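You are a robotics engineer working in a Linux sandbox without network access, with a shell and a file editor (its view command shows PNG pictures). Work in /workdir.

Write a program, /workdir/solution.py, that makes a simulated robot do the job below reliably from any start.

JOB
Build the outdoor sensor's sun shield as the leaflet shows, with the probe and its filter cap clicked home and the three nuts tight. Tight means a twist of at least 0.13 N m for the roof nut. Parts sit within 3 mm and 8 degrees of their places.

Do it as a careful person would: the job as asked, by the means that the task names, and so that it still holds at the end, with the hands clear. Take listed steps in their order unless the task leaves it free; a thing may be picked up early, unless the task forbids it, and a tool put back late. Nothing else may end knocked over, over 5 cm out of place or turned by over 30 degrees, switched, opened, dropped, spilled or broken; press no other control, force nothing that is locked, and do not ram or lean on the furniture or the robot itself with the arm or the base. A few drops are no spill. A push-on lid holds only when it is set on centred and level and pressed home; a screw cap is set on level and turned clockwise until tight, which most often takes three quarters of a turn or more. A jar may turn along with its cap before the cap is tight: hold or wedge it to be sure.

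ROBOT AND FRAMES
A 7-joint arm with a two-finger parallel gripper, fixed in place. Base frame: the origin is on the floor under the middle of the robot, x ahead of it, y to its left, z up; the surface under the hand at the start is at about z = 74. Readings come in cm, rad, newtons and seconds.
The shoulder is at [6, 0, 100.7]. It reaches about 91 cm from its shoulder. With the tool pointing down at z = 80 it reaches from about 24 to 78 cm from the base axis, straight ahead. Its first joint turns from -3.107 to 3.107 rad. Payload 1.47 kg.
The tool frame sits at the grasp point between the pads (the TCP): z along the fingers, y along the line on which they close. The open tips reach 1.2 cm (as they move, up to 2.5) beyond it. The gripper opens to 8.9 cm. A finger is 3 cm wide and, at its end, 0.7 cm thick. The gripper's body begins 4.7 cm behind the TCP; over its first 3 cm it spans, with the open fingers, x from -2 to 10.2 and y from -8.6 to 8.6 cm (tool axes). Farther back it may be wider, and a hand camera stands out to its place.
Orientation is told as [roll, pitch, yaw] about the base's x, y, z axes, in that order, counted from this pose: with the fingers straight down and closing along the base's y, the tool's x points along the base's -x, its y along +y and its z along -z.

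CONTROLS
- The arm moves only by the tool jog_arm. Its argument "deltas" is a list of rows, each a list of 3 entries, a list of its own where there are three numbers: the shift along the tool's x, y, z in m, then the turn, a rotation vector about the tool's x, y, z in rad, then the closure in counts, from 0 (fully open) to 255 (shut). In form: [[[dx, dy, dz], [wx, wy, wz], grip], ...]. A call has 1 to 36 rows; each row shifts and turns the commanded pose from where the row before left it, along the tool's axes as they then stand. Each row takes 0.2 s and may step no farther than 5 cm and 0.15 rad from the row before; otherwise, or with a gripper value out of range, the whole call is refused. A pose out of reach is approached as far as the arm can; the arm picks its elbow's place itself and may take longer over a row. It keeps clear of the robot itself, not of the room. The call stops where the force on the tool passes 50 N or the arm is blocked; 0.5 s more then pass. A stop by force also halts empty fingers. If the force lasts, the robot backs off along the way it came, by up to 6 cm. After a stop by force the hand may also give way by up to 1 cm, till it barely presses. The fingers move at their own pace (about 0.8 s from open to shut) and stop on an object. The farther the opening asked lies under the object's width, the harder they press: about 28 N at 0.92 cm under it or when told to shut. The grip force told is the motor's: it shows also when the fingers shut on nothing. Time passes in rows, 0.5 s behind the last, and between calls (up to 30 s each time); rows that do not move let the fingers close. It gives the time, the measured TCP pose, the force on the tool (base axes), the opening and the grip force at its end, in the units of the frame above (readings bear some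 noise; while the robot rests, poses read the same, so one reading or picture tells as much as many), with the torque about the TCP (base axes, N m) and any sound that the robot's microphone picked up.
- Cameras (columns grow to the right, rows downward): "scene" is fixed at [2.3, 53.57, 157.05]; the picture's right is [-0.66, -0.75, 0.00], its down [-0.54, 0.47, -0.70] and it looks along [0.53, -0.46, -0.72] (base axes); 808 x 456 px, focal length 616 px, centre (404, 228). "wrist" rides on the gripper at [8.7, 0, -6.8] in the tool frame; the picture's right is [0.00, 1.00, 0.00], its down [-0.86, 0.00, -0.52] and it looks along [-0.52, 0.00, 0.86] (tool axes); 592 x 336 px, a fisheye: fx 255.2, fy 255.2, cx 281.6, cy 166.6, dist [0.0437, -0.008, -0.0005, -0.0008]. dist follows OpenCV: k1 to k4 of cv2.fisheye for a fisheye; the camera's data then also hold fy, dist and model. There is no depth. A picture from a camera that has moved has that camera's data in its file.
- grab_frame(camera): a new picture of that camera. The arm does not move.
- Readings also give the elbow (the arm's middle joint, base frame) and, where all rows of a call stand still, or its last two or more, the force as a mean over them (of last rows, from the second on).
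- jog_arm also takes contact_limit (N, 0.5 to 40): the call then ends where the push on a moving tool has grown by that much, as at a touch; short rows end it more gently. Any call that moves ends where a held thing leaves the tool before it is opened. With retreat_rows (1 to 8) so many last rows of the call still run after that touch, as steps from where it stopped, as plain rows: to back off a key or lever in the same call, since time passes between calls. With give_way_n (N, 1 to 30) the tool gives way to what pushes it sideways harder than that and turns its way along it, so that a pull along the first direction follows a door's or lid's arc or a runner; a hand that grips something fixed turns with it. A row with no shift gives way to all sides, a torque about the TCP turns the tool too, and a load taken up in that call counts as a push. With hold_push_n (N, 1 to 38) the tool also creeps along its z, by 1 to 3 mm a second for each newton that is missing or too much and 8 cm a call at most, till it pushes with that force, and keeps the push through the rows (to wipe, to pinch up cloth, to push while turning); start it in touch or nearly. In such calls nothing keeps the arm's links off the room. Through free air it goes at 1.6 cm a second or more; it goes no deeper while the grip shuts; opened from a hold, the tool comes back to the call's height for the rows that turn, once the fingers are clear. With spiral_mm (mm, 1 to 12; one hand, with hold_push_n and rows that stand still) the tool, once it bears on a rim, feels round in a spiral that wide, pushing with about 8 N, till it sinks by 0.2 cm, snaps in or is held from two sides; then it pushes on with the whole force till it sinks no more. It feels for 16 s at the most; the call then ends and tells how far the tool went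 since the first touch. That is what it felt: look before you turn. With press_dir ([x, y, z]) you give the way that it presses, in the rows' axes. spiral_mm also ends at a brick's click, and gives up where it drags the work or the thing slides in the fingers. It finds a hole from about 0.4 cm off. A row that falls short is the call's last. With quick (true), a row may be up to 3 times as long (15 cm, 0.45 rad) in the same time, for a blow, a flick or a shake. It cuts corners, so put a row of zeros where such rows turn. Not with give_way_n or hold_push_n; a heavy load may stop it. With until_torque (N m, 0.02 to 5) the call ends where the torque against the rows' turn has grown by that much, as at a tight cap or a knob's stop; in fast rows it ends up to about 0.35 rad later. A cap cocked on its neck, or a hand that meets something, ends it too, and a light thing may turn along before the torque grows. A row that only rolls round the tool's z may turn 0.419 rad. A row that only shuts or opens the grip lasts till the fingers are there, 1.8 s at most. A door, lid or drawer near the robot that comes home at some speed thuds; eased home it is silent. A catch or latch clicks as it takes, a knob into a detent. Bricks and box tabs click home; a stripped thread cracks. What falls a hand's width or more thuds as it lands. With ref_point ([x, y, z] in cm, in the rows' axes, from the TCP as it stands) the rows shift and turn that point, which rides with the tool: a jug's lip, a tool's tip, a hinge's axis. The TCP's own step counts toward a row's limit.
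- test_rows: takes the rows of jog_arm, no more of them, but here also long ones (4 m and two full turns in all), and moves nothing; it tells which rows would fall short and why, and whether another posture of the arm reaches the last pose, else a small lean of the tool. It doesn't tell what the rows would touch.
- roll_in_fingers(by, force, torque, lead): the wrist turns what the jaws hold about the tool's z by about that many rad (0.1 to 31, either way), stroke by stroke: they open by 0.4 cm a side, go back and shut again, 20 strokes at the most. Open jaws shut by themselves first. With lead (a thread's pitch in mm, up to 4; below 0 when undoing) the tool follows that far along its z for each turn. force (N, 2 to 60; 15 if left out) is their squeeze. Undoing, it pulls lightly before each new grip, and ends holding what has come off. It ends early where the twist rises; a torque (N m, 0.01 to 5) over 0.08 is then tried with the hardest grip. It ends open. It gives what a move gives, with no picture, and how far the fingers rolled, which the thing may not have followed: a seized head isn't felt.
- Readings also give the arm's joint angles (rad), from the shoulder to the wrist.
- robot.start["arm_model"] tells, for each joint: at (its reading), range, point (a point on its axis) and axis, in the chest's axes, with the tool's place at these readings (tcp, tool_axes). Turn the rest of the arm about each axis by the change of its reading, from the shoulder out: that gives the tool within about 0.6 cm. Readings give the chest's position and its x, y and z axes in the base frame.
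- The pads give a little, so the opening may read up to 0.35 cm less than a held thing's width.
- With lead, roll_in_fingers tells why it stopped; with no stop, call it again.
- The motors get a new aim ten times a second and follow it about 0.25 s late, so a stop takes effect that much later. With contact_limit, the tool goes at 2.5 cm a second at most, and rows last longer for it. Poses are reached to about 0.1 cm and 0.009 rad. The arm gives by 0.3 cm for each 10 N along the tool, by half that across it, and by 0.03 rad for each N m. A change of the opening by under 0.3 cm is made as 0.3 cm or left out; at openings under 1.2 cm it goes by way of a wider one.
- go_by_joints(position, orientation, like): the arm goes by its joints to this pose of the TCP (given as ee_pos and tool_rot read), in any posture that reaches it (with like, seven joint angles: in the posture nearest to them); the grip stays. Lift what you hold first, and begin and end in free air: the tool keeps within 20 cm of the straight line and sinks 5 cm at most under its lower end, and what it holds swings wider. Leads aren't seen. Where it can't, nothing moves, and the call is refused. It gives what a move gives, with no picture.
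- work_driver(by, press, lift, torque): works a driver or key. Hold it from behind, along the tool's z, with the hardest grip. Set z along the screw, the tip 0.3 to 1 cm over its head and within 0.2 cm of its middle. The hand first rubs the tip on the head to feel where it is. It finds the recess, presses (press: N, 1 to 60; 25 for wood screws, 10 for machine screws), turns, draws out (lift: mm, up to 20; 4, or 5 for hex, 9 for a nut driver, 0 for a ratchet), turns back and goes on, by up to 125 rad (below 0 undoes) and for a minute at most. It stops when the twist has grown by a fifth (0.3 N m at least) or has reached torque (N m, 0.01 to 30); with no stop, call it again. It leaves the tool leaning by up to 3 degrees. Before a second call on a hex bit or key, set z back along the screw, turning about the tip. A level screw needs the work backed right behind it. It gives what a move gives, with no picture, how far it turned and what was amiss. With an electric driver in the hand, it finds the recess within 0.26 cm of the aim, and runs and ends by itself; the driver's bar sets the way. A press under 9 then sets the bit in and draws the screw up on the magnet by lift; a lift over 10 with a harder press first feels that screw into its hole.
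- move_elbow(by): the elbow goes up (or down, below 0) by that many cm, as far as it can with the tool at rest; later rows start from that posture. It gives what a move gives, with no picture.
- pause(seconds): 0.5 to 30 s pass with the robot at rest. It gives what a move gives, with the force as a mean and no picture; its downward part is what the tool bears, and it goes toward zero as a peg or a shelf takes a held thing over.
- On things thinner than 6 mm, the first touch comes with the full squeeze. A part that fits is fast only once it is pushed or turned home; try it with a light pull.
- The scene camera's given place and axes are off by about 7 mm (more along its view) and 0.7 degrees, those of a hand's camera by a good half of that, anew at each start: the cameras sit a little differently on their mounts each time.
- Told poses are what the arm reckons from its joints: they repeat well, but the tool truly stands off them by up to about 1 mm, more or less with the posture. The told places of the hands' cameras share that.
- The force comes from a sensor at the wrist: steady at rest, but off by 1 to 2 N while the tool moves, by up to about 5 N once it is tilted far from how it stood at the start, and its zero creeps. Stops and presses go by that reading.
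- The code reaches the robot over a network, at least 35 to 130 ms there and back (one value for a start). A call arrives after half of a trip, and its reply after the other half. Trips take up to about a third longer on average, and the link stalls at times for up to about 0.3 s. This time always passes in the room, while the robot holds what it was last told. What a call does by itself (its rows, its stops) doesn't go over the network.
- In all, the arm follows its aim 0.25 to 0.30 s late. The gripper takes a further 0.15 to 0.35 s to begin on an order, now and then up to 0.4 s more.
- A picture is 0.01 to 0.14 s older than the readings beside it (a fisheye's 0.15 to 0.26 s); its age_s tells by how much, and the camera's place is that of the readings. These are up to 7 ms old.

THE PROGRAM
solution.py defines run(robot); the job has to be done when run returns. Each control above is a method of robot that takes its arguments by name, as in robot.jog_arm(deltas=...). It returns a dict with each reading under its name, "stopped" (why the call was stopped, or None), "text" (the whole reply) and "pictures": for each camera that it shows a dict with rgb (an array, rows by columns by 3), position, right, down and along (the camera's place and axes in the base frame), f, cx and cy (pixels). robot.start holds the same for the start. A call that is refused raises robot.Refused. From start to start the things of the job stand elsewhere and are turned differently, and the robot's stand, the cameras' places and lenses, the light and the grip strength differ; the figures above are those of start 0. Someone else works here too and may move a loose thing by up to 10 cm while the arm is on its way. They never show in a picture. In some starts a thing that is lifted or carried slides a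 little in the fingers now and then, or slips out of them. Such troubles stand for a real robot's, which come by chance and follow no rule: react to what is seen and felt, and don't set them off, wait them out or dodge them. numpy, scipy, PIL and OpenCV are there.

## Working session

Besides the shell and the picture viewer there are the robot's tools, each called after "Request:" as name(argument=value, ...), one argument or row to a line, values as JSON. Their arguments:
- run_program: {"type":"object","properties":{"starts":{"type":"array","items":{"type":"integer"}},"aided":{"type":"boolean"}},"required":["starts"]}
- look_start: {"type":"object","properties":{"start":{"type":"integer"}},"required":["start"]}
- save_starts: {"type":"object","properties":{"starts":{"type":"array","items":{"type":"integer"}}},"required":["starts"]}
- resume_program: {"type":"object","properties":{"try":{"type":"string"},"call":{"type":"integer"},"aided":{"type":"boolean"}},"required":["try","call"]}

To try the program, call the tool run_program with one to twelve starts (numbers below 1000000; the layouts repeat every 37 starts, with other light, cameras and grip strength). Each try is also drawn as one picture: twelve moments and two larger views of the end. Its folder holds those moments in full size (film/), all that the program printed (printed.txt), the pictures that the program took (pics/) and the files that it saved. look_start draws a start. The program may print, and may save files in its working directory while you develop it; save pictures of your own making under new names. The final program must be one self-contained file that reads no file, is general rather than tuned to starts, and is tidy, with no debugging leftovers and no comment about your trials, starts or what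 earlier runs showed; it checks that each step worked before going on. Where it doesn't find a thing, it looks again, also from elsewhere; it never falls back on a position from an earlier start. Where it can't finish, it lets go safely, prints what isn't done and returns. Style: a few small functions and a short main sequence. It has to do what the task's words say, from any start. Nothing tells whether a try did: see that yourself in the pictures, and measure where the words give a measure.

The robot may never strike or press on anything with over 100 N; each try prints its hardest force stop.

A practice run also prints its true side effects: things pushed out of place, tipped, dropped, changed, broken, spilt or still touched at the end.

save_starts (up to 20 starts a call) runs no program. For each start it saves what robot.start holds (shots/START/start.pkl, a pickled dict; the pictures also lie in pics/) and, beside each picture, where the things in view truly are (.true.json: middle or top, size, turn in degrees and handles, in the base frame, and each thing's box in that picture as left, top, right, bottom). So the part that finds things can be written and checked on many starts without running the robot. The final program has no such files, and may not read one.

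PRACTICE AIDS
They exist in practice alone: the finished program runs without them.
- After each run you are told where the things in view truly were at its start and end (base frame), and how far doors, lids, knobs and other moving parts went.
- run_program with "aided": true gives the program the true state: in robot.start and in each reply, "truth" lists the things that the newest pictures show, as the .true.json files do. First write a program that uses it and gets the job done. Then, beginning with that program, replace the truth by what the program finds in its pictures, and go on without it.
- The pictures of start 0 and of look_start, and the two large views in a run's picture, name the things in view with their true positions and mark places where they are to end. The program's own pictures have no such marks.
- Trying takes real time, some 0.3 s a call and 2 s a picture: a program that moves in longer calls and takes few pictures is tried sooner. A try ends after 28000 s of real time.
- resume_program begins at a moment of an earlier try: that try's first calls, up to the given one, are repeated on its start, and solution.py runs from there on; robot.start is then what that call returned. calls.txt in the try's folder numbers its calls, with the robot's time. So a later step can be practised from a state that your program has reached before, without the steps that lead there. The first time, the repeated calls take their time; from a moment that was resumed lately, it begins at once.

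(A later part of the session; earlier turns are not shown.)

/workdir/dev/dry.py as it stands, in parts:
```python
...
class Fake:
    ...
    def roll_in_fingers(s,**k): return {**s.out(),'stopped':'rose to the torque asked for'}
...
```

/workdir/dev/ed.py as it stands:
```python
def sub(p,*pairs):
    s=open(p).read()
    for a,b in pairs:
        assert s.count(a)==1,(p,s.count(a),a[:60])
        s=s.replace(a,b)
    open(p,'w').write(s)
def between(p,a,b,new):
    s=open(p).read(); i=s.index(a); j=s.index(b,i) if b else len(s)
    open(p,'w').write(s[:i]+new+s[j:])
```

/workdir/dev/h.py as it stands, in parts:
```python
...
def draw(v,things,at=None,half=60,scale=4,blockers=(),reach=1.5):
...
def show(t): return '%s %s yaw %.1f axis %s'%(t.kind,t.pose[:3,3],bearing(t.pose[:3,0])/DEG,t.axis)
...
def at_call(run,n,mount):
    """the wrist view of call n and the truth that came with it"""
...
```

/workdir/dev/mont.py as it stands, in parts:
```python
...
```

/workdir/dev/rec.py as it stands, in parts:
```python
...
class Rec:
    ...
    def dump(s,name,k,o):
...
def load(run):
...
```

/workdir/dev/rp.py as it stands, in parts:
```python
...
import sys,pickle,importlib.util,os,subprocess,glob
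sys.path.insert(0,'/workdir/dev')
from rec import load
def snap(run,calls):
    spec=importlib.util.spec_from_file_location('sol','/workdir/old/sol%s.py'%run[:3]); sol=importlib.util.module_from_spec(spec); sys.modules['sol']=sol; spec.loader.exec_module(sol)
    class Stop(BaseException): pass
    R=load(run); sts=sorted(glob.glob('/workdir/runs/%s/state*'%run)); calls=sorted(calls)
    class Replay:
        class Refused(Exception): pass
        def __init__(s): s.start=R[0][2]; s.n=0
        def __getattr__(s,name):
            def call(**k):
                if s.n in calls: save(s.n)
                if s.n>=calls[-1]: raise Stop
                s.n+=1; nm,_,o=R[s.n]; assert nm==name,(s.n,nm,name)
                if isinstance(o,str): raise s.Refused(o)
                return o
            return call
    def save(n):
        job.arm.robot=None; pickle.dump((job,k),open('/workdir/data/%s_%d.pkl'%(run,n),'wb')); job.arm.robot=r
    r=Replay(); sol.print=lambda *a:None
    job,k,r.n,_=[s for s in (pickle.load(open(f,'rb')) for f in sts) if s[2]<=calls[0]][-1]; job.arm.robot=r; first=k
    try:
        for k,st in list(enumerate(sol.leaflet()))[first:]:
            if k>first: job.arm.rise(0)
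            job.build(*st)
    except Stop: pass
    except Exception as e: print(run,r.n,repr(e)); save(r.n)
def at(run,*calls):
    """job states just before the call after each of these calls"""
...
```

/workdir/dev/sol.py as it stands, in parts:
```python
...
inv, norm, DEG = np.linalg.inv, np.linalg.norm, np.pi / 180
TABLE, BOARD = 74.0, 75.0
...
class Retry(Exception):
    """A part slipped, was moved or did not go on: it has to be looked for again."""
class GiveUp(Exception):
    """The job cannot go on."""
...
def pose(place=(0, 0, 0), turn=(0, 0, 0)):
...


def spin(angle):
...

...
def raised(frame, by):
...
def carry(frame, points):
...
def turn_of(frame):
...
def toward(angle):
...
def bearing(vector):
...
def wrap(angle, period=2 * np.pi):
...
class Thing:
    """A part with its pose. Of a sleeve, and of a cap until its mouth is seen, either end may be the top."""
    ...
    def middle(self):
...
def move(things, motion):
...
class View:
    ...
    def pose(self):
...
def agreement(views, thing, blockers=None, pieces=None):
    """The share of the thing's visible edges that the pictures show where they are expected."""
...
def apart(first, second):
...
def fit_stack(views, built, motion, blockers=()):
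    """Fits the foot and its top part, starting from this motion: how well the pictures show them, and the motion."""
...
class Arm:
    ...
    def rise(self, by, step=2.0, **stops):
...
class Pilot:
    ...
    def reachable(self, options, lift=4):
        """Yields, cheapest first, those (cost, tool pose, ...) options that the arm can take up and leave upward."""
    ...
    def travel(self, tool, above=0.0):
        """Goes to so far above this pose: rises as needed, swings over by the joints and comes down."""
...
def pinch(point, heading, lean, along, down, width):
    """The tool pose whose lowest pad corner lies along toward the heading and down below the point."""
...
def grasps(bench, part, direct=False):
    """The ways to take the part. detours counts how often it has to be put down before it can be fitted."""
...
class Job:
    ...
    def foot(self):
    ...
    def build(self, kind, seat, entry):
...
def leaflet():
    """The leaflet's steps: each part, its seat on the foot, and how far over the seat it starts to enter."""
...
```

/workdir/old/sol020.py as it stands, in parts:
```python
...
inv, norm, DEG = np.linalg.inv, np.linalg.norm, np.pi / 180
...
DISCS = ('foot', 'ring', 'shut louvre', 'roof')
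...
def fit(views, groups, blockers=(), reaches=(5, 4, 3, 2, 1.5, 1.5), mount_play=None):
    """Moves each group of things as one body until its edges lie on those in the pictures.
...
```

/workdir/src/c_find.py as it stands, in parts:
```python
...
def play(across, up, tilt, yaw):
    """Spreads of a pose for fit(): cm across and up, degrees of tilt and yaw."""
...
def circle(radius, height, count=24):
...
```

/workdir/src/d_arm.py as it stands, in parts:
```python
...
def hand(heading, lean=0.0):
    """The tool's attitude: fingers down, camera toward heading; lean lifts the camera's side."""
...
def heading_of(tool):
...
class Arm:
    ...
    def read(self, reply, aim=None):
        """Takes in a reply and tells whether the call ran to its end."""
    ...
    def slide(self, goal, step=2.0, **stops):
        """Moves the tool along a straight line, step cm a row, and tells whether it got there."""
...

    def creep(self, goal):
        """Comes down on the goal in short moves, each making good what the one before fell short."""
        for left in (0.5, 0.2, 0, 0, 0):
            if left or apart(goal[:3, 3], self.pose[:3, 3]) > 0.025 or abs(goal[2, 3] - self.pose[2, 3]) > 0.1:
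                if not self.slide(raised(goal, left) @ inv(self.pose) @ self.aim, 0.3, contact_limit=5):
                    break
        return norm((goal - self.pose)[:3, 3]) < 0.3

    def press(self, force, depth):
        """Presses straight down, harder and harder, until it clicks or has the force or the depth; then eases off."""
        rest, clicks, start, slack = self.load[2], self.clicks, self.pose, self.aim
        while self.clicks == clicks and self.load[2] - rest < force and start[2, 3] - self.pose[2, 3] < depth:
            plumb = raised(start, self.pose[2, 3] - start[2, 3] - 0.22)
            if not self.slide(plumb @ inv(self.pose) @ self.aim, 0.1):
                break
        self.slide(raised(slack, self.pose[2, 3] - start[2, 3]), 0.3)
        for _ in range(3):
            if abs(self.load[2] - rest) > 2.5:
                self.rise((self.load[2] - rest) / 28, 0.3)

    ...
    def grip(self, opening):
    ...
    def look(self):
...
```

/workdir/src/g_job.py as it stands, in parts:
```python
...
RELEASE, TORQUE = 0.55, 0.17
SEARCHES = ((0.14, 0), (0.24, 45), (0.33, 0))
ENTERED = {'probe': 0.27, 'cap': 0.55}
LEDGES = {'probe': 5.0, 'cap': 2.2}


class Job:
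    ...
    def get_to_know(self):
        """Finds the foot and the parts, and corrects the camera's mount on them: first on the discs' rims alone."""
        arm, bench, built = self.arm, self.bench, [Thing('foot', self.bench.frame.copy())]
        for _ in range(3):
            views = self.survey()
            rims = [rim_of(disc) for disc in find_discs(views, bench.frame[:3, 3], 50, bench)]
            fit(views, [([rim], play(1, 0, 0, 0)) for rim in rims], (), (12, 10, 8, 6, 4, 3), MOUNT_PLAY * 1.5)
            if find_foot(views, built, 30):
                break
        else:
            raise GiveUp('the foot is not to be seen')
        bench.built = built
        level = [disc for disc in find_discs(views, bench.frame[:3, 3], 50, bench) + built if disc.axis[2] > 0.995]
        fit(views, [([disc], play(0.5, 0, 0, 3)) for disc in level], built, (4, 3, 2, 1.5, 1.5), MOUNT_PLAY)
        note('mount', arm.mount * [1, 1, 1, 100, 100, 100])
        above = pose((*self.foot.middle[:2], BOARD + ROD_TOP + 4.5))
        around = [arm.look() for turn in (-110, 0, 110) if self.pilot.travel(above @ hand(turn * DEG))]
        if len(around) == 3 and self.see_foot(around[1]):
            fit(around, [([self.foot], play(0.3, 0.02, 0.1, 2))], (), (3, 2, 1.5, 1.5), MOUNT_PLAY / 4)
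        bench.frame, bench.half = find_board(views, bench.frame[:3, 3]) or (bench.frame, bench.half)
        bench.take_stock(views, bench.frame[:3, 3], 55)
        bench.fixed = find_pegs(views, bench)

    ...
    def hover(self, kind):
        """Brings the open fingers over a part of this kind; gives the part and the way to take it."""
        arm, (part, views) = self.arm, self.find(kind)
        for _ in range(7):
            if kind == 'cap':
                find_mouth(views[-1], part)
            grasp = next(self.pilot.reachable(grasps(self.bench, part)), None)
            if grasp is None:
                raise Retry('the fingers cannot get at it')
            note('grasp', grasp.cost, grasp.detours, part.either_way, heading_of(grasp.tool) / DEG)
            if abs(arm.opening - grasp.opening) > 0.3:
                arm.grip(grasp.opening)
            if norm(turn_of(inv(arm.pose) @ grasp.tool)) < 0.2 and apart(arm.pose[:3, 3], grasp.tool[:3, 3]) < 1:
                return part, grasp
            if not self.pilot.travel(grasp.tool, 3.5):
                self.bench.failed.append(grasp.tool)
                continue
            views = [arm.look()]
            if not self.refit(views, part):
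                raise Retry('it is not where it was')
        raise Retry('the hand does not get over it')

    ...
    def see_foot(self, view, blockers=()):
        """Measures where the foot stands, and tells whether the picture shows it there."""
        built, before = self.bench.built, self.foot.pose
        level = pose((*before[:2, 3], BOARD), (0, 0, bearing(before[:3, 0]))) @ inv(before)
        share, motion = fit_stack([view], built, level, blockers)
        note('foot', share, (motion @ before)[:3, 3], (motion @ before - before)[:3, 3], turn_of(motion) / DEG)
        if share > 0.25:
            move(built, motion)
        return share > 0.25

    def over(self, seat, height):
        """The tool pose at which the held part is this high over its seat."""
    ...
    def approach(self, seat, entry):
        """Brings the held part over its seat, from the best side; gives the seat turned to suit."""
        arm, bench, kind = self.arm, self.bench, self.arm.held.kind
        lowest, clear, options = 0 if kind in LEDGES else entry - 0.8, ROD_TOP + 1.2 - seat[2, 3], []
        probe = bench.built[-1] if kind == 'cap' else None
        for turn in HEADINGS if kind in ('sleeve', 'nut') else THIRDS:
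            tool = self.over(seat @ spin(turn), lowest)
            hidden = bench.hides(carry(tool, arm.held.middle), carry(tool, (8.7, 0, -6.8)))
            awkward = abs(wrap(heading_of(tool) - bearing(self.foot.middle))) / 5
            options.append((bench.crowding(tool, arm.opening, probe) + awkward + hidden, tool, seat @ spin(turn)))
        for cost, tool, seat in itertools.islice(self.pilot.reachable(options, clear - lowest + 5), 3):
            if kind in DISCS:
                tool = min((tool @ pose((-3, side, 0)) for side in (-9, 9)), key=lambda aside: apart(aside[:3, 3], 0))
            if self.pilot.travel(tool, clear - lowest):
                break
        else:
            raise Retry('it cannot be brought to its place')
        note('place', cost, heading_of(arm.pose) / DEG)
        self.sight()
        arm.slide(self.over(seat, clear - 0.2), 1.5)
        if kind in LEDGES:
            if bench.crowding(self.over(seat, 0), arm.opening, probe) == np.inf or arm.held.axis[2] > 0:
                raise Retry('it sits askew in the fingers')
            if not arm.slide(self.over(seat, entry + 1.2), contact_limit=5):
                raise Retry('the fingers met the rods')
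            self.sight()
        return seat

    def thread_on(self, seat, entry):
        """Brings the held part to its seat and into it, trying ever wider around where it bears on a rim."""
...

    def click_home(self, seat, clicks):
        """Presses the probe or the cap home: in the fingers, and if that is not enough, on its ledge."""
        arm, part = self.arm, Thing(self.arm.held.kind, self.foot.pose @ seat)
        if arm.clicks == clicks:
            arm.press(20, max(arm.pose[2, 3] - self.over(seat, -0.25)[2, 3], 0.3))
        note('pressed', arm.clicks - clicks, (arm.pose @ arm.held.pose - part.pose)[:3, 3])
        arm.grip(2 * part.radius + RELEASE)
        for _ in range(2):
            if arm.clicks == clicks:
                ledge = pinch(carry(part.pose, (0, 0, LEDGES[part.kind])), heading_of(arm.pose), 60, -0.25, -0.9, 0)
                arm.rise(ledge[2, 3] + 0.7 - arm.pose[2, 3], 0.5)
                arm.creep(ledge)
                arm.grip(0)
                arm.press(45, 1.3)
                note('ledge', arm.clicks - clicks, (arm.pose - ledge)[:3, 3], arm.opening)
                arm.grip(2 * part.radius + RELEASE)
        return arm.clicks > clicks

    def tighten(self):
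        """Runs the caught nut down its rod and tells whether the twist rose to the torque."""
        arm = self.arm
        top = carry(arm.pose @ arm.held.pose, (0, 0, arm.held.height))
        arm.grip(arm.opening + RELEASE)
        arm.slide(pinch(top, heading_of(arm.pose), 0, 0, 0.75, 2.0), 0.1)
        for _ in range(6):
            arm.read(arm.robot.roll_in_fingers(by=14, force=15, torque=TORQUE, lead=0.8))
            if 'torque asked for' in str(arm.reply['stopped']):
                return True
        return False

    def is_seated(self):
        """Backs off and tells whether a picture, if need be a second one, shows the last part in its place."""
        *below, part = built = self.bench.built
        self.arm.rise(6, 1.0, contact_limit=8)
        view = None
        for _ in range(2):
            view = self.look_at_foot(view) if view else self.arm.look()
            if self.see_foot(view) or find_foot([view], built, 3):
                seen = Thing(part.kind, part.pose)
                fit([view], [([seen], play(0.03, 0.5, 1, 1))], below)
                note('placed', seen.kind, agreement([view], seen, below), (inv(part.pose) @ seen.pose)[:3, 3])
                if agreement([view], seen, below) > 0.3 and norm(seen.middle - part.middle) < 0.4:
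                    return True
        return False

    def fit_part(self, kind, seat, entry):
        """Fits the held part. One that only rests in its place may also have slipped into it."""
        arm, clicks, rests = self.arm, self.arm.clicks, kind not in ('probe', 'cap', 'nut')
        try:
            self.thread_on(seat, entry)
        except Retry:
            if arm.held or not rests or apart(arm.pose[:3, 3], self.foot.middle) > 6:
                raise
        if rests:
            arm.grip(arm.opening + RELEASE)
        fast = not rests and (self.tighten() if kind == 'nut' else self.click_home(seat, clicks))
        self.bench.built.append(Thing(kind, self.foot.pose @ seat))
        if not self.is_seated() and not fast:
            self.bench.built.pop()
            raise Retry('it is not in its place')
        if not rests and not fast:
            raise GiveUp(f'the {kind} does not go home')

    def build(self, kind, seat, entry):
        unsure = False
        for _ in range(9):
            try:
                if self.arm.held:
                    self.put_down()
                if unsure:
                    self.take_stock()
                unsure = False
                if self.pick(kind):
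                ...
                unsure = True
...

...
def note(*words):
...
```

```bash
cd /workdir; grep -n '> foot\|> stock\|== step' runs/020_start8/log.txt | head -24 | sed -E 's/ +/ /g'; cat > dev/t35.py <<'E'
from h import *
import rp
run='020_start8'; job,j2=rp.at(run,164,165); arm=j2.arm
v,truth=at_call(run,165,arm.mount); f=[t for t in truth if 'foot' in t['name']][0]; print(f['centre'],f['yaw'],show(job.foot),show(j2.foot))
held=Thing('ring',arm.pose@arm.held.pose)
cv2.imwrite('v/m.png',np.hstack([draw(v,[j.foot],at=carry(j.foot.pose,(0,0,9)),half=110,scale=4,blockers=[held]+j.bench.built[1:]) for j in (job,j2)]))
for a in np.arange(-8,8.1,1):
    F=Thing('foot',job.foot.pose@spin(a*DEG)); print(a,round(agreement([v],F,[held],F.pieces[1:]),2),end='; ')
E
python3 dev/t35.py
```

```text
18: > foot 0.78 [ 56.83 -11.4 74.96] [0.15 0.01 0.07] [0.04 0.03 0.38]
21:== step 0 probe cpu 27
52: > foot 0.83 [ 56.91 -11.33 74.99] [0.19 0.07 0.04] [-0.08 -0.12 0. ]
57: > foot 0.58 [ 56.9 -11.31 74.98] [-0.01 0.02 -0.01] [-0.04 -0.05 -0.78]
73: > foot 0.67 [ 56.91 -11.31 74.92] [ 0.02 -0. -0.06] [ 0.03 -0.05 1.06]
77:== step 1 cap cpu 30
145: > foot 0.71 [ 56.9 -11.34 74.97] [-0.01 -0.02 0.05] [0.01 0.07 0.15]
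151: > foot 0.53 [ 56.9 -11.32 74.94] [-0. 0.02 -0.02] [-0.01 0.02 -0.99]
194: > foot 0.68 [ 56.97 -11.29 74.98] [0.07 0.03 0.04] [-0.01 0. -1.08]
198:== step 2 ring cpu 35
224: > foot 0.46 [ 56.96 -11.23 74.91] [-0.01 0.06 -0.07] [-0.01 -0.02 -3.15]
291: > foot 0.46 [ 57.05 -11.23 74.89] [ 0.09 -0. -0.03] [-0.05 -0.05 0.05]
356: > foot 0.47 [ 56.96 -11.44 75.03] [-0.09 -0.21 0.14] [ 0.01 -0.04 -0.46]
449: > stock [ 56.84 -11.42 76.3 ] 3.64
474: > foot 0.77 [ 56.76 -11.39 74.9 ] [-0.08 0.03 0.1 ] [ 0.11 -0.25 -0.46]
487: > foot 0.52 [ 56.78 -11.31 74.79] [ 0.02 0.07 -0.11] [-0.14 -0.18 -1.65]
491:== step 3 ring cpu 57
518: > foot 0.7 [ 56.76 -11.32 74.92] [-0.01 -0. 0.13] [0.15 0.23 0.9 ]
531: > foot 0.6 [ 56.83 -11.34 74.89] [ 0.06 -0.02 -0.03] [-0.3 0.21 2.29]
535:== step 4 ring cpu 59
563: > foot 0.75 [ 56.7 -11.41 74.92] [-0.13 -0.07 0.03] [ 0.33 -0.04 -1.35]
576: > foot 0.54 [ 56.71 -11.36 74.81] [ 0.01 0.06 -0.11] [-0.31 -0.17 -1.93]
580:== step 5 ring cpu 61
604: > foot 0.73 [ 56.73 -11.4 74.86] [ 0.02 -0.04 0.05] [ 0.12 -0.03 1.05]
[56.8, -11.3, 82.9] -90.0 foot [ 56.971 -11.293  74.981] yaw -1.2 axis [-0.  0.  1.] foot [ 56.964 -11.232  74.914] yaw -4.4 axis [-0.     0.001  1.   ]
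-8.0 0.2; -7.0 0.19; -6.0 0.26; -5.0 0.44; -4.0 0.5; -3.0 0.46; -2.0 0.42; -1.0 0.33; 0.0 0.27; 1.0 0.24; 2.0 0.2; 3.0 0.35; 4.0 0.47; 5.0 0.51; 6.0 0.41; 7.0 0.34; 8.0 0.34; 
```

View /workdir/v/m.png

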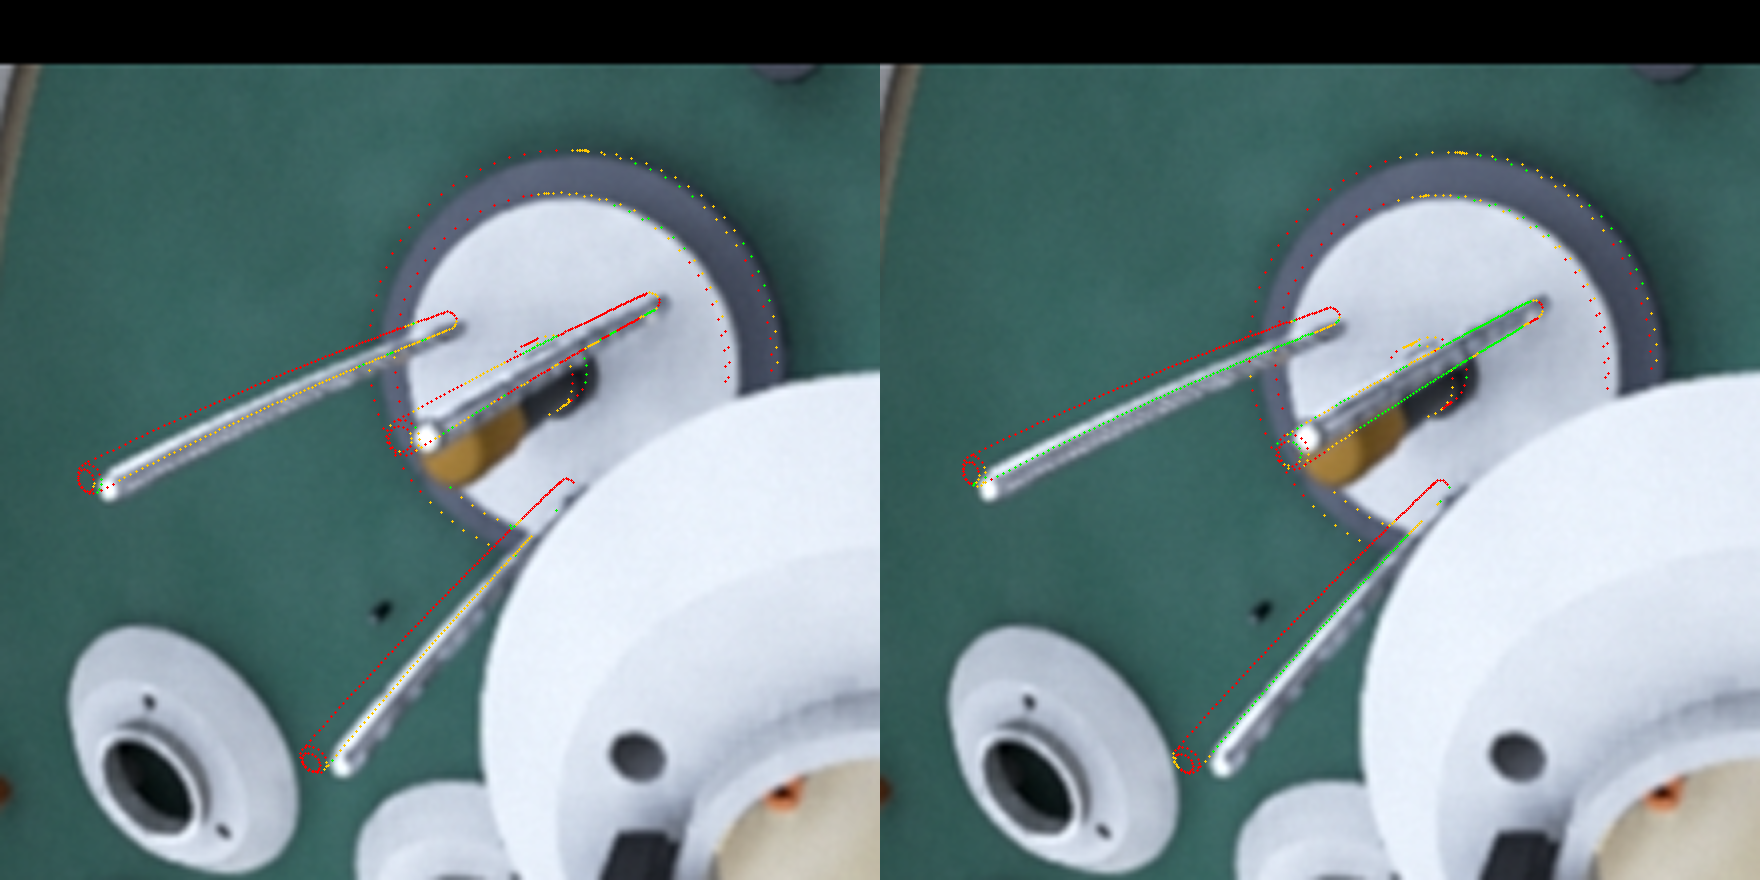

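```bash
cd /workdir; cat > dev/harvest.py <<'E'
"""replays runs with their old code and keeps the arguments of every see_foot"""
import sys,pickle,importlib.util,glob,copy,numpy as np
sys.path.insert(0,'/workdir/dev')
from rec import load
for run in sys.argv[1:]:
    spec=importlib.util.spec_from_file_location('sol','/workdir/old/sol%s.py'%run[:3]); sol=importlib.util.module_from_spec(spec); sys.modules['sol']=sol; spec.loader.exec_module(sol)
    R=load(run); out=[]
    class Replay:
        class Refused(Exception): pass
        def __init__(s): s.start=R[0][2]; s.n=0
        def __getattr__(s,name):
            def call(**k):
                s.n+=1; nm,_,o=R[s.n]; assert nm==name,(s.n,nm,name)
                if isinstance(o,str): raise s.Refused(o)
                return o
            return call
    r=Replay(); sol.print=lambda *a:None; see=sol.Job.see_foot
    def hook(job,view,blockers=()):
        v=copy.deepcopy(view); v.rgb=np.uint8(v.rgb); f=[t for t in R[r.n][2].get('truth',[]) if 'foot' in t['name']]
        out.append((run,r.n,sys._getframe(1).f_code.co_name,v,copy.deepcopy(job.bench.built),copy.deepcopy(blockers),f[0] if f else None))
        return see(job,view,blockers)
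    sol.Job.see_foot=hook
    job,k,r.n,_=pickle.load(open(sorted(glob.glob('/workdir/runs/%s/state*'%run))[0],'rb')); job.arm.robot=r
    try:
        for k,st in list(enumerate(sol.leaflet()))[:13]:
            if k: job.arm.rise(0)
            job.build(*st)
    except Exception as e: print(run,r.n,repr(e)[:80])
    pickle.dump(out,open('/workdir/data/feet_%s.pkl'%run,'wb')); print(run,len(out))
E
(python3 dev/harvest.py 020_start0 020_start15 020_start8 020_start17 &  python3 dev/harvest.py 020_start18 020_start7 020_start28; wait) 2>&1 | tail -12; ls -la data/feet*
```

```text
020_start18 29
020_start7 28
020_start28 32
020_start0 29
020_start15 32
020_start8 711 IndexError('list index out of range')
020_start8 28
020_start17 752 IndexError('list index out of range')
020_start17 24
-rw-r--r-- 1 agent agent 17463204 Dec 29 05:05 data/feet_020_start0.pkl
-rw-r--r-- 1 agent agent 19257812 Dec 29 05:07 data/feet_020_start15.pkl
-rw-r--r-- 1 agent agent 14441910 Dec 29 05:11 data/feet_020_start17.pkl
-rw-r--r-- 1 agent agent 17459654 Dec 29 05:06 data/feet_020_start18.pkl
-rw-r--r-- 1 agent agent 19257810 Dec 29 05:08 data/feet_020_start28.pkl
-rw-r--r-- 1 agent agent 16860268 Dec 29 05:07 data/feet_020_start7.pkl
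-rw-r--r-- 1 agent agent 16849126 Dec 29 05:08 data/feet_020_start8.pkl
```

```bash
cd /workdir; cat > dev/t36.py <<'E'
"""foot fits: single start vs several"""
from h import *
np.set_printoptions(precision=2)
def cases(run):
    for _,n,who,v,built,bl,f in pickle.load(open('/workdir/data/feet_%s.pkl'%run,'rb')):
        v.rgb=np.float32(v.rgb); yield n,who,v,built,bl,f
def err(built,m,f):
    P=m@built[0].pose; return np.r_[(P[:2,3]-f['centre'][:2])*10,wrap(bearing(P[:3,0])-(f['yaw']+90)*DEG,120*DEG)/DEG].round(1)
if __name__=='__main__':
  for run in sys.argv[1:]:
    for n,who,v,built,bl,f in cases(run):
        before=built[0].pose; level=pose((*before[:2,3],BOARD),(0,0,bearing(before[:3,0])))@inv(before); t0=time.process_time()
        res=[fit_stack([v],built,pose(s)@level,bl) for s in [np.zeros(3),*(.3*toward(np.arange(4)*np.pi/2))]]
        b=max(res,key=lambda r:r[0])
        print(run[9:],n,who[:6],built[-1].kind[:4],len(built),np.array([r[0] for r in res]),err(built,res[0][1],f) if f else '',err(built,b[1],f) if f and b[0]>res[0][0]+.02 else '','%.1fs'%(time.process_time()-t0),flush=True)
E
(python3 dev/t36.py 020_start8 020_start0 020_start15 > data/a.txt & python3 dev/t36.py 020_start18 020_start7 020_start28 020_start17 > data/b.txt; wait); grep -c . data/a.txt data/b.txt; grep '^8 ' data/a.txt; cat data/a.txt data/b.txt | grep -v '^8 ' | grep '\] \[.*\] \['
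```

```text
data/a.txt:89
data/b.txt:113
8 40 sight foot 1 [0.83 0.83 0.83 0.83 0.82] [ 1.1 -0.3  0.4]  0.3s
8 43 sight foot 1 [0.58 0.31 0.25 0.36 0.23] [ 1.  -0.1 -0.4]  0.4s
8 56 is_sea prob 2 [0.67 0.51 0.32 0.56 0.33] [ 1.1 -0.1  0.7]  0.5s
8 104 sight prob 2 [0.71 0.71 0.46 0.71 0.44] [ 1.  -0.4  0.8]  0.4s
8 107 sight prob 2 [0.53 0.29 0.33 0.34 0.28] [ 1.  -0.2 -0.2]  0.5s
8 146 is_sea cap 3 [0.68 0.67 0.39 0.64 0.66] [ 1.7  0.1 -1.2]  0.5s
8 165 sight cap 3 [0.46 0.36 0.79 0.81 0.35] [ 1.6  0.7 -4.4] [-1.9 -0.  -0.1] 0.8s
8 224 sight cap 3 [0.46 0.47 0.82 0.83 0.47] [ 2.5  0.7 -4.3] [-1.3  0.  -0.2] 0.6s
8 281 sight cap 3 [0.47 0.46 0.81 0.81 0.48] [ 1.6 -1.4 -5.8] [-0.8  0.3 -0.6] 0.5s
8 383 sight cap 3 [0.77 0.39 0.78 0.77 0.74] [-2.4  0.1 -0.8]  0.6s
8 394 is_sea ring 4 [0.52 0.62 0.51 0.44 0.41] [-2.2  0.9 -2.5] [-1.1  0.9  0.6] 0.7s
8 414 sight ring 4 [0.7  0.54 0.54 0.56 0.74] [-2.4  0.8 -1.6] [-2.3  0.7 -1.1] 0.7s
8 425 is_sea ring 5 [0.6  0.54 0.47 0.42 0.56] [-1.7  0.6  0.7]  0.7s
8 446 sight ring 5 [0.75 0.48 0.58 0.74 0.61] [-3.  -0.1 -0.6]  0.7s
8 457 is_sea ring 6 [0.54 0.64 0.48 0.38 0.39] [-2.9  0.4 -2.6] [-1.  -0.4 -0.5] 0.7s
8 476 sight ring 6 [0.73 0.74 0.48 0.43 0.75] [-2.7  0.  -1.5] [-2.6 -0.1 -0.8] 0.7s
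8 487 is_sea ring 7 [0.7  0.57 0.45 0.43 0.39] [-0.9 -0.5  0. ]  0.7s
8 506 sight ring 7 [0.74 0.35 0.52 0.74 0.48] [-1.9 -0.1  0.2]  0.7s
8 515 is_sea ring 8 [0.66 0.67 0.45 0.41 0.37] [-1.1 -0.6 -0.3]  0.7s
8 534 sight ring 8 [0.73 0.4  0.52 0.67 0.48] [-2.  -0.6  0.2]  0.7s
8 544 is_sea ring 9 [0.65 0.67 0.36 0.3  0.33] [-1.2 -0.7  0.2]  0.8s
8 585 sight ring 9 [0.69 0.39 0.46 0.61 0.44] [-2.2 -0.6  0.3]  0.7s
8 596 is_sea shut 10 [0.48 0.49 0.36 0.29 0.32] [-0.6 -0.8 -0. ]  0.7s
8 621 sight shut 10 [0.47 0.5  0.38 0.46 0.41] [-1.2 -0.8  0.4] [-1.2 -0.8  0.3] 0.6s
8 635 is_sea slee 11 [0.47 0.48 0.3  0.47 0.51] [-1.5 -0.8  0.1] [-1.6 -0.9 -0.7] 0.7s
8 657 sight slee 11 [0.5  0.54 0.55 0.3  0.39] [-1.2 -0.5  0.7] [-1.2 -0.4  0.7] 0.6s
8 668 is_sea slee 12 [0.48 0.48 0.47 0.44 0.44] [-1.5 -0.5  1. ]  0.7s
8 701 sight slee 12 [0.45 0.46 0.29 0.27 0.34] [-1.7 -0.8  0. ]  0.7s
0 302 sight ring 7 [0.81 0.56 0.83 0.81 0.8 ] [-0.5  0.3  0.6] [-0.5  0.4  0.6] 0.7s
0 400 is_sea ring 9 [0.71 0.74 0.44 0.38 0.71] [0.8 0.4 0.3] [0.9 0.4 0.3] 0.9s
0 450 is_sea shut 10 [0.58 0.58 0.57 0.43 0.62] [-0.2  0.9  0.1] [-0.2  0.9  0.1] 0.9s
0 475 sight shut 10 [0.5  0.52 0.45 0.51 0.44] [-0.2  0.3 -0.3] [-0.2  0.3 -0.3] 0.6s
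0 486 is_sea slee 11 [0.48 0.5  0.54 0.49 0.39] [-0.3  0.2 -0.2] [-0.2  0.2  0.7] 0.5s
0 522 is_sea slee 12 [0.58 0.6  0.62 0.58 0.58] [-0.2  0.1  0.9] [-0.3  0.1  1. ] 0.6s
0 553 sight slee 12 [0.73 0.74 0.37 0.77 0.67] [-0.5  0.2  0.4] [-0.6  0.   0. ] 0.5s
0 562 is_sea slee 13 [0.67 0.66 0.47 0.58 0.69] [-0.1  0.2  0.1] [-0.2  0.   0.1] 0.5s
0 592 is_sea roof 14 [0.56 0.6  0.42 0.56 0.59] [-0.4  0.6  0.1] [-0.4  0.6  0.1] 0.8s
15 41 sight foot 1 [0.45 0.36 0.4  0.48 0.35] [-0.3 -0.6 -0.2] [-2.1 -0.7  0.1] 0.4s
15 464 is_sea ring 8 [0.7  0.47 0.51 0.5  0.75] [-1.8 -1.  -0.8] [-1.8 -1.1 -0.9] 1.0s
15 566 is_sea shut 10 [0.54 0.56 0.55 0.33 0.36] [-0.9 -1.  -0.2] [-0.9 -1.  -0.2] 1.0s
15 600 is_sea slee 11 [0.49 0.48 0.52 0.49 0.48] [-1.  -1.3 -1.2] [-1.  -1.3 -0.9] 0.9s
15 623 sight slee 11 [0.53 0.58 0.45 0.54 0.36] [-1.1 -1.7 -1.6] [-1.1 -1.7 -1.6] 1.0s
15 669 is_sea slee 13 [0.46 0.53 0.5  0.48 0.55] [-1.  -1.9 -0.6] [-1.1 -1.8 -1.9] 1.0s
15 699 is_sea roof 14 [0.55 0.59 0.55 0.29 0.62] [-0.5 -0.4  0. ] [-0.5 -0.4 -0.2] 0.9s
18 41 sight foot 1 [0.48 0.37 0.39 0.54 0.48] [ 1.4  0.3 -0.3] [ 0.2  0.5 -0.9] 0.3s
18 94 sight prob 2 [0.78 0.8  0.65 0.78 0.56] [ 1.8  0.5 -0.5] [2.1 0.5 0.1] 0.3s
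18 97 sight prob 2 [0.55 0.44 0.46 0.6  0.45] [ 1.1  0.4 -0.2] [-0.5 -0.1  0.1] 0.4s
18 275 is_sea ring 6 [0.78 0.53 0.61 0.53 0.8 ] [ 1.1  0.4 -0.4] [ 1.1  0.3 -0.4] 1.0s
18 306 is_sea ring 7 [0.8  0.5  0.6  0.54 0.83] [ 0.1 -0.1 -0.7] [-0.  -0.1 -0.8] 1.1s
18 366 is_sea ring 9 [0.76 0.47 0.61 0.52 0.81] [ 0.8 -0.5 -0.7] [ 0.8 -0.5 -0.7] 0.7s
18 422 is_sea shut 10 [0.6  0.63 0.61 0.37 0.43] [ 1.   0.1 -0.4] [ 1.1  0.  -0.3] 0.7s
18 484 sight slee 11 [0.71 0.71 0.74 0.71 0.47] [-0.  -0.4 -0.2] [-0.  -0.4 -0.2] 0.7s
18 497 is_sea slee 12 [0.68 0.69 0.72 0.56 0.67] [ 0.3 -0.3 -0.4] [ 0.3 -0.3 -0.4] 0.7s
18 523 sight slee 12 [0.62 0.63 0.33 0.69 0.69] [ 0.  -0.7  0. ] [ 0.  -0.8 -0.5] 0.6s
18 568 is_sea roof 14 [0.63 0.64 0.42 0.33 0.68] [ 0.6 -0.6 -0.9] [ 0.6 -0.7 -0.3] 0.6s
7 247 is_sea ring 5 [0.7  0.45 0.54 0.48 0.73] [-0.2 -1.2 -0.3] [-0.2 -1.2 -0.3] 0.7s
7 433 sight ring 9 [0.74 0.51 0.7  0.62 0.78] [-0.5 -0.4  0.2] [-0.5 -0.4  0.2] 0.8s
7 444 is_sea shut 10 [0.43 0.55 0.45 0.28 0.43] [-0.3  0.2 -1.3] [ 0.3  0.1 -0.2] 0.6s
7 471 sight shut 10 [0.52 0.56 0.46 0.53 0.4 ] [-1.2 -0.5  0.8] [-0.7 -0.6  0.7] 0.5s
7 486 is_sea slee 11 [0.55 0.55 0.59 0.58 0.57] [-1.3 -0.4  0.6] [-1.3 -0.3  0.2] 0.5s
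7 511 sight slee 11 [0.6  0.72 0.61 0.54 0.37] [-1.2 -0.2 -1.1] [ 0.4 -0.1  0.1] 0.5s
7 522 is_sea slee 12 [0.5  0.65 0.62 0.5  0.5 ] [-1.2 -0.2 -1.5] [-0.9 -0.1 -0.1] 0.7s
7 569 is_sea slee 13 [0.56 0.58 0.65 0.59 0.29] [-1.6 -1.1 -0.2] [-0.6 -0.6  0.1] 0.5s
7 609 sight slee 13 [0.57 0.67 0.59 0.57 0.65] [-1.1 -0.1 -1.3] [-0.8  0.  -0. ] 0.7s
7 620 is_sea roof 14 [0.52 0.55 0.43 0.31 0.53] [-0.3 -0.4 -1.1] [-0.2 -0.4 -0.6] 0.5s
28 43 sight foot 1 [0.46 0.44 0.35 0.61 0.36] [ 1.1 -0.2 -0.3] [ 0.  -0.4  0.4] 0.3s
28 265 is_sea cap 3 [0.69 0.7  0.67 0.68 0.72] [ 1.3 -1.8 -2.1] [ 1.  -1.6 -1.6] 0.3s
28 284 sight cap 3 [0.68 0.46 0.85 0.85 0.45] [ 1.4  0.  -2. ] [-0.  -0.9 -0.1] 0.7s
28 298 is_sea ring 4 [0.63 0.42 0.5  0.62 0.73] [ 0.4 -0.6 -3.3] [ 0.3 -0.7  0.1] 0.7s
28 378 sight ring 6 [0.79 0.64 0.79 0.79 0.81] [-0.1 -1.   0.1] [-0.1 -1.1  0. ] 0.7s
28 500 is_sea shut 10 [0.51 0.52 0.51 0.41 0.55] [-0.3 -1.2 -0.3] [-0.3 -1.2 -0.3] 0.7s
28 524 sight shut 10 [0.51 0.53 0.54 0.52 0.5 ] [-1.2 -1.5  0.3] [-1.3  1.1  2.6] 0.6s
28 537 is_sea slee 11 [0.49 0.51 0.53 0.5  0.52] [-1.6 -0.7 -0. ] [-1.7 -0.7  0.2] 0.6s
28 563 sight slee 11 [0.61 0.64 0.53 0.43 0.42] [-0.8 -0.4 -0.1] [-0.8 -0.4 -0.1] 0.6s
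28 572 is_sea slee 12 [0.59 0.63 0.63 0.59 0.59] [-1.  -0.1 -0.1] [-0.9 -0.1 -0.1] 0.6s
28 598 sight slee 12 [0.51 0.65 0.48 0.51 0.52] [-0.7 -0.7 -0. ] [-0.4 -0.7 -0.1] 0.6s
28 609 is_sea slee 13 [0.52 0.6  0.54 0.52 0.55] [-0.5 -0.5  0.2] [-0.5 -0.5  0.2] 0.6s
28 628 sight slee 13 [0.67 0.33 0.66 0.67 0.74] [-0.7  0.4  0.1] [-0.8  0.3 -0. ] 0.7s
28 639 is_sea roof 14 [0.46 0.5  0.5  0.4  0.51] [-0.1 -0.1 -0.4] [-0.1 -0.1 -0.3] 0.6s
17 342 sight ring 5 [0.77 0.57 0.76 0.76 0.79] [-0.5  0.3 -0.5] [-0.4  0.3 -0.4] 0.9s
17 383 is_sea ring 7 [0.69 0.45 0.53 0.53 0.72] [-0.1  0.5 -0.2] [ 0.3 -0.1 -0.1] 1.0s
17 400 sight ring 7 [0.75 0.58 0.65 0.61 0.78] [-0.4  0.7 -0.3] [-0.5  0.4 -0.3] 1.0s
17 494 is_sea shut 10 [0.52 0.52 0.55 0.32 0.45] [ 0.5 -0.7 -0.3] [-1.6  2.2 -1. ] 0.7s
17 518 sight shut 10 [0.53 0.55 0.49 0.52 0.45] [ 0.3 -1.1  1.5] [ 0.4 -1.1  1.5] 0.5s
17 529 is_sea slee 11 [0.49 0.52 0.51 0.49 0.37] [-0.  -1.   0.9] [ 0.1 -1.   0.9] 0.6s
```

```bash
cd /workdir; python3 - <<'E'
import sys; sys.path.insert(0,'dev')
from ed import *
between('src/c_find.py',"def fit_stack(","def find_foot",'''def fit_stack(views, built, motion, blockers=()):
    """Fits the foot and its top part, from starts around this motion: how well the pictures show them, and the motion."""
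    fits = []
    for shift in (np.zeros(3), *circle(0.25, 0, 6)):
        stack = [Thing(thing.kind, pose(shift) @ motion @ thing.pose) for thing in built]
        shown = stack[:1] + [thing for thing in stack[1:] if thing.kind in DISCS or len(stack) < 4][-1:]
        others = [thing for thing in (*stack, *blockers) if thing not in shown]
        fit(views, [(shown, play(0.3, 0.06, 0.1, 2))], others, (4, 3, 2, 1.5, 1.5))
        shares = [agreement(views, thing, shown + others) for thing in shown if thing.kind in DISCS]
        fits.append((np.mean(shares) - 0.08 * norm(shift), stack[0].pose @ inv(built[0].pose)))
    return max(fits, key=lambda found: found[0])


''')
E
cat > dev/t37.py <<'E'
from t36 import *
import importlib.util
spec=importlib.util.spec_from_file_location('o','/workdir/old/sol020.py'); O=importlib.util.module_from_spec(spec); spec.loader.exec_module(O)
for run in sys.argv[1:]:
    for n,who,v,built,bl,f in cases(run):
        before=built[0].pose; level=pose((*before[:2,3],BOARD),(0,0,bearing(before[:3,0])))@inv(before); t0=time.process_time()
        a=O.fit_stack([v],built,level,bl); b=fit_stack([v],built,level,bl); ea,eb=err(built,a[1],f),err(built,b[1],f)
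        print(run[9:],n,who[:6],built[-1].kind[:4],len(built),'%.2f %.2f'%(a[0],b[0]),ea,eb,'DIFF' if np.abs(ea-eb).max()>.7 else '',flush=True)
E
(python3 dev/t37.py 020_start8 020_start0 020_start15 > data/a.txt & python3 dev/t37.py 020_start18 020_start7 020_start28 020_start17 > data/b.txt; wait); cat data/a.txt data/b.txt | grep DIFF; python3 - <<'E'
import re,numpy as np
L=open('/workdir/data/a.txt').readlines()+open('/workdir/data/b.txt').readlines()
for who in ('sight','is_sea'):
    E=np.array([[[float(x) for x in g.split()] for g in re.findall(r'\[(.*?)\]',l)] for l in L if who in l]); print(who,len(E),np.sqrt((E**2).mean(0)).round(2).tolist(),np.abs(E).max(0).tolist(), min(float(l.split()[6]) for l in L if who in l))
E
```

```text
8 107 sight prob 2 0.53 0.53 [ 1.  -0.2 -0.2] [ 0.8 -0.9  0.9] DIFF
8 165 sight cap 3 0.46 0.80 [ 1.6  0.7 -4.4] [-1.9  0.  -0.2] DIFF
8 224 sight cap 3 0.46 0.81 [ 2.5  0.7 -4.3] [-1.3  0.  -0.2] DIFF
8 281 sight cap 3 0.47 0.79 [ 1.6 -1.4 -5.8] [-0.8  0.3 -0.6] DIFF
8 394 is_sea ring 4 0.52 0.64 [-2.2  0.9 -2.5] [-1.   0.5 -0.3] DIFF
8 457 is_sea ring 6 0.54 0.63 [-2.9  0.4 -2.6] [-1.1 -0.4 -0.5] DIFF
0 43 sight foot 1 0.64 0.65 [-0.5  0.2  0.5] [-0.4  0.6 -0.5] DIFF
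0 475 sight shut 10 0.50 0.57 [-0.2  0.3 -0.3] [-0.3  0.3  1.6] DIFF
15 41 sight foot 1 0.45 0.46 [-0.3 -0.6 -0.2] [-2.  -0.6 -0.1] DIFF
15 669 is_sea slee 13 0.46 0.56 [-1.  -1.9 -0.6] [-1.1 -1.8 -2. ] DIFF
18 41 sight foot 1 0.48 0.70 [ 1.4  0.3 -0.3] [ 0.7 -0.3  0.7] DIFF
7 47 sight foot 1 0.61 0.64 [ 1.3 -0.6 -1.3] [ 0.6 -0.4  0.6] DIFF
7 522 is_sea slee 12 0.50 0.63 [-1.2 -0.2 -1.5] [-1.1 -0.2 -0.3] DIFF
7 609 sight slee 13 0.57 0.66 [-1.1 -0.1 -1.3] [-1.  -0.1 -0.4] DIFF
28 43 sight foot 1 0.46 0.67 [ 1.1 -0.2 -0.3] [ 0.3 -0.6  0.8] DIFF
28 284 sight cap 3 0.68 0.83 [ 1.4  0.  -2. ] [-0.  -0.9 -0.1] DIFF
28 298 is_sea ring 4 0.63 0.70 [ 0.4 -0.6 -3.3] [ 0.4 -0.8  0.1] DIFF
sight 110 [[1.08, 0.84, 0.98], [1.05, 0.83, 0.53]] [[3.0, 1.8, 5.8], [3.0, 1.8, 1.6]] 0.46
is_sea 92 [[0.91, 0.75, 0.79], [0.84, 0.74, 0.6]] [[2.9, 1.9, 3.3], [1.9, 1.9, 2.0]] 0.48
```

```bash
cd /workdir; python3 - <<'E'
import sys; sys.path.insert(0,'dev')
from ed import *
J='src/g_job.py'
sub(J,("""ENTERED = {'probe': 0.27, 'cap': 0.55}
LEDGES = {'probe': 5.0, 'cap': 2.2}
""","""ENTERED = {'probe': 0.27, 'cap': 0.55}
"""),
("""        around = [arm.look() for turn in (-110, 0, 110) if self.pilot.travel(above @ hand(turn * DEG))]
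        if len(around) == 3 and self.see_foot(around[1]):
""","""        around = [arm.look() for turn in (-110, 0, 110)
                  if self.pilot.travel(above @ hand(bearing(self.foot.middle) + turn * DEG))]
        if len(around) > 1 and self.see_foot(around[1]):
"""),
("""            grasp = next(self.pilot.reachable(grasps(self.bench, part)), None)
""","""            options = [way._replace(cost=way.cost - 0.5 * arm.is_over(way.tool)) for way in grasps(self.bench, part)]
            grasp = next(self.pilot.reachable(options), None)
"""),
("            if norm(turn_of(inv(arm.pose) @ grasp.tool)) < 0.2 and apart(arm.pose[:3, 3], grasp.tool[:3, 3]) < 1:","            if arm.is_over(grasp.tool):"),
("""        if share > 0.25:
            move(built, motion)
        return share > 0.25
""","""        if share > 0.33:
            move(built, motion)
        return share > 0.33
"""),
("0 if kind in LEDGES else entry","0 if kind in ENTERED else entry"),
("        if kind in LEDGES:\n            if bench.crowding","        if kind in ENTERED:\n            if bench.crowding"),
("        if kind in LEDGES:\n            if not arm.rise","        if kind in ENTERED:\n            if not arm.rise"),
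)
between(J,"    def click_home(","    def is_seated(",'''    def push_in(self, seat, entry, force):
        """Pushes the held probe or cap into its seat and tells whether it clicked."""
        arm, clicks = self.arm, self.arm.clicks
        self.thread_on(seat, entry)
        if arm.clicks == clicks:
            arm.press(force, max(arm.pose[2, 3] - self.over(seat, -0.25)[2, 3], 0.3))
        note('pressed', arm.clicks - clicks, (arm.pose - self.over(seat, 0))[:3, 3])
        return arm.clicks > clicks

    def plug_in(self, seat, entry):
        """Clicks the probe home. As it cannot stand by itself, it is held until it clicks or withstands a pull."""
        arm = self.arm
        for _ in range(3):
            clicked = self.push_in(seat, entry, 34)
            if clicked or not arm.rise(1.5, 0.2, contact_limit=6):
                arm.grip(arm.opening + RELEASE)
                return clicked
        raise Retry('it does not click home')

    def cap_on(self, seat, entry):
        """Clicks the cap home: in the fingers or, if that is not enough, with the shut fingers on its top."""
        arm, clicks, opening = self.arm, self.arm.clicks, self.arm.opening + RELEASE
        top = carry(self.foot.pose @ seat, (0, 0, arm.held.height))
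        self.push_in(seat, entry, 20)
        arm.grip(opening)
        for _ in range(2):
            if arm.clicks == clicks:
                tool = pinch(np.r_[self.foot.middle[:2], top[2]], heading_of(arm.pose), 60, -0.25, -0.9, 0)
                arm.rise(tool[2, 3] + 0.7 - arm.pose[2, 3], 0.5)
                arm.creep(tool)
                arm.grip(0)
                arm.press(45, 1.3)
                note('ledge', arm.clicks - clicks, (arm.pose - tool)[:3, 3], arm.opening)
                arm.grip(opening)
        return arm.clicks > clicks

    def set_on(self, seat, entry):
        """Lets a part go on the rods, where it only rests; it may also have slipped down on them by itself."""
        arm = self.arm
        try:
            self.thread_on(seat, entry)
        except Retry:
            if arm.held or apart(arm.pose[:3, 3], self.foot.middle) > 6:
                raise
        arm.grip(arm.opening + RELEASE)
        return False

    def screw_on(self, seat, entry):
        """Starts the nut on its rod, runs it down and tells whether the twist rose to the torque."""
        arm = self.arm
        self.thread_on(seat, entry)
        top = carry(arm.pose @ arm.held.pose, (0, 0, arm.held.height))
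        arm.grip(arm.opening + RELEASE)
        arm.slide(pinch(top, heading_of(arm.pose), 0, 0, 0.75, 2.0), 0.1)
        for _ in range(6):
            arm.read(arm.robot.roll_in_fingers(by=14, force=15, torque=TORQUE, lead=0.8))
            if 'torque asked for' in str(arm.reply['stopped']):
                return True
        return False

''')
between(J,"    def fit_part(","    def build(",'''    def fit_part(self, kind, seat, entry):
        """Fits the held part. It counts as fitted if it was felt to go home or is seen in its place."""
        way = {'probe': self.plug_in, 'cap': self.cap_on, 'nut': self.screw_on}.get(kind, self.set_on)
        home = way(seat, entry)
        self.bench.built.append(Thing(kind, self.foot.pose @ seat))
        if not self.is_seated() and not home:
            self.bench.built.pop()
            raise Retry('it is not in its place')
        if kind in ('cap', 'nut') and not home:
            raise GiveUp(f'the {kind} does not go home')

''')
sub(J,("""        top = carry(self.foot.pose @ seat, (0, 0, arm.held.height))
        self.push_in(seat, entry, 20)
        arm.grip(opening)
""","""        self.push_in(seat, entry, 20)
        top = carry(self.foot.pose @ seat, (0, 0, arm.held.height))
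        arm.grip(opening)
"""),("pinch(np.r_[self.foot.middle[:2], top[2]], heading_of","pinch(top, heading_of"))
between('src/d_arm.py',"    def creep(","    def press(",'''    def is_over(self, tool):
        return norm(turn_of(inv(self.pose) @ tool)) < 0.15 and apart(self.pose[:3, 3], tool[:3, 3]) < 0.7

    def creep(self, goal):
        """Comes down on the goal in short moves, each making good what the one before fell short; ends at a touch."""
        rest = self.load[:3]
        for left in (0.5, 0.2, 0, 0, 0):
            if left or apart(goal[:3, 3], self.pose[:3, 3]) > 0.025 or abs(goal[2, 3] - self.pose[2, 3]) > 0.1:
                free = self.slide(raised(goal, left) @ inv(self.pose) @ self.aim, 0.3, contact_limit=5)
                if not free or norm(self.load[:3] - rest) > 3.5:
                    break
        return norm((goal - self.pose)[:3, 3]) < 0.3

''')
sub('dev/main.py',("    t0=time.process_time()\n","""    t0=time.process_time()
    if cfg.get('quick_nuts'):
        roll=robot.roll_in_fingers
        robot.roll_in_fingers=lambda **k: {**roll(**{**k,'by':2.5}),'stopped':'torque asked for'}
"""))
E
cat dev/dry.py | head -70; grep -n 'LEDGES\|click_home\|tighten' src/*.py dev/dry.py
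```

```text
"""dry run of the control flow on a kinematic stand-in (no pictures)"""
from h import *
import sol
from t8 import world
class Fake:
    class Refused(Exception): pass
    def __init__(s,arm): s.arm=arm; s.T=arm.pose.copy(); s.j=arm.joints.copy(); s.w=8.89; s.n=0; s.width=None
    def out(s,**k):
        s.n+=1; j=s.arm.solve(s.T,s.j)
        if j is None: print('   UNREACHABLE',s.T[:3,3],[f.name for f in __import__('traceback').extract_stack()[-6:-2]])
        else: s.j=j
        return {'joint angles':s.j,'width':s.w,'ft_force':[0,0,0],'moment':[0,0,0],'ee_pos':s.T[:3,3].copy(),'tool_rot':Rotation.from_matrix((s.T@hand(np.pi).T)[:3,:3]).as_euler('xyz'),'stopped':None,**k}
    def jog_arm(s,deltas,**k):
        for d,w,g in deltas:
            assert norm(d)<=.0501 and norm(w)<=.15; s.T=s.T@pose(np.array(d)*100,w)
            s.w=8.89*(1-g/255)
            if g==255: s.w=s.width or 0
        return s.out(heard='snap' if sys._getframe(3).f_code.co_name=='press' and sys._getframe(4).f_code.co_name=='click_home' else None)
    def go_by_joints(s,position,orientation,like):
        s.T=pose(position,Rotation.from_euler('xyz',orientation).as_rotvec())@hand(np.pi); s.j=np.array(like); return s.out()
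    def roll_in_fingers(s,**k): return {**s.out(),'stopped':'rose to the torque asked for'}
for i in map(int,sys.argv[1:]):
    arm,b=world(i); job=Job.__new__(Job); job.arm,job.bench,job.pilot,job.rounds=arm,b,Pilot(arm,b),0; F=arm.robot=Fake(arm); t0=time.process_time(); log=[]
    arm.look=lambda:None
    job.refit=lambda *a:True; job.see_held=lambda v:None; job.see_foot=lambda *a:True; job.has_caught=lambda:True
    def fm(v,c): c.either_way=False
    sol.find_mouth=fm; sol.note=(lambda *w: print('  ',*[np.round(x,2) if isinstance(x,(float,np.ndarray)) else x for x in w])) if os.environ.get('V') else lambda *w: log.append(w[0]+str(np.round(w[3:],0)) if w[0]=='put' else '') 
    def find(kind):
        p=job.next_of(kind,arm.pose[:3,3],100)
        job.pilot.view_of(p.middle,22 if kind in DISCS else 19,bearing(p.middle)); return p,[None]
    job.find=find; hv=job.hover
    def hover(k):
        p,g=hv(k); F.width=g.width; return p,g
    job.hover=hover
    def seated(): arm.rise(6); job.look_at_foot(); return True
    job.is_seated=seated; job.take_stock=lambda:(job.survey(),job.look_at_foot())
    for st in leaflet()[:int(os.environ.get('U',99))]:
        if not job.next_of(st[0],arm.pose[:3,3]): log.append('(no %s)'%st[0]); b.built.append(Thing(st[0],job.foot.pose@st[1])); continue
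        try: job.build(*st)
        except GiveUp as e: log.append('GIVEUP %s'%e); break
    job.withdraw()
    print(i,F.n,'%.0fs'%(time.process_time()-t0),*[l for l in log if l],flush=True)
dev/dry.py:18:        return s.out(heard='snap' if sys._getframe(3).f_code.co_name=='press' and sys._getframe(4).f_code.co_name=='click_home' else None)
```

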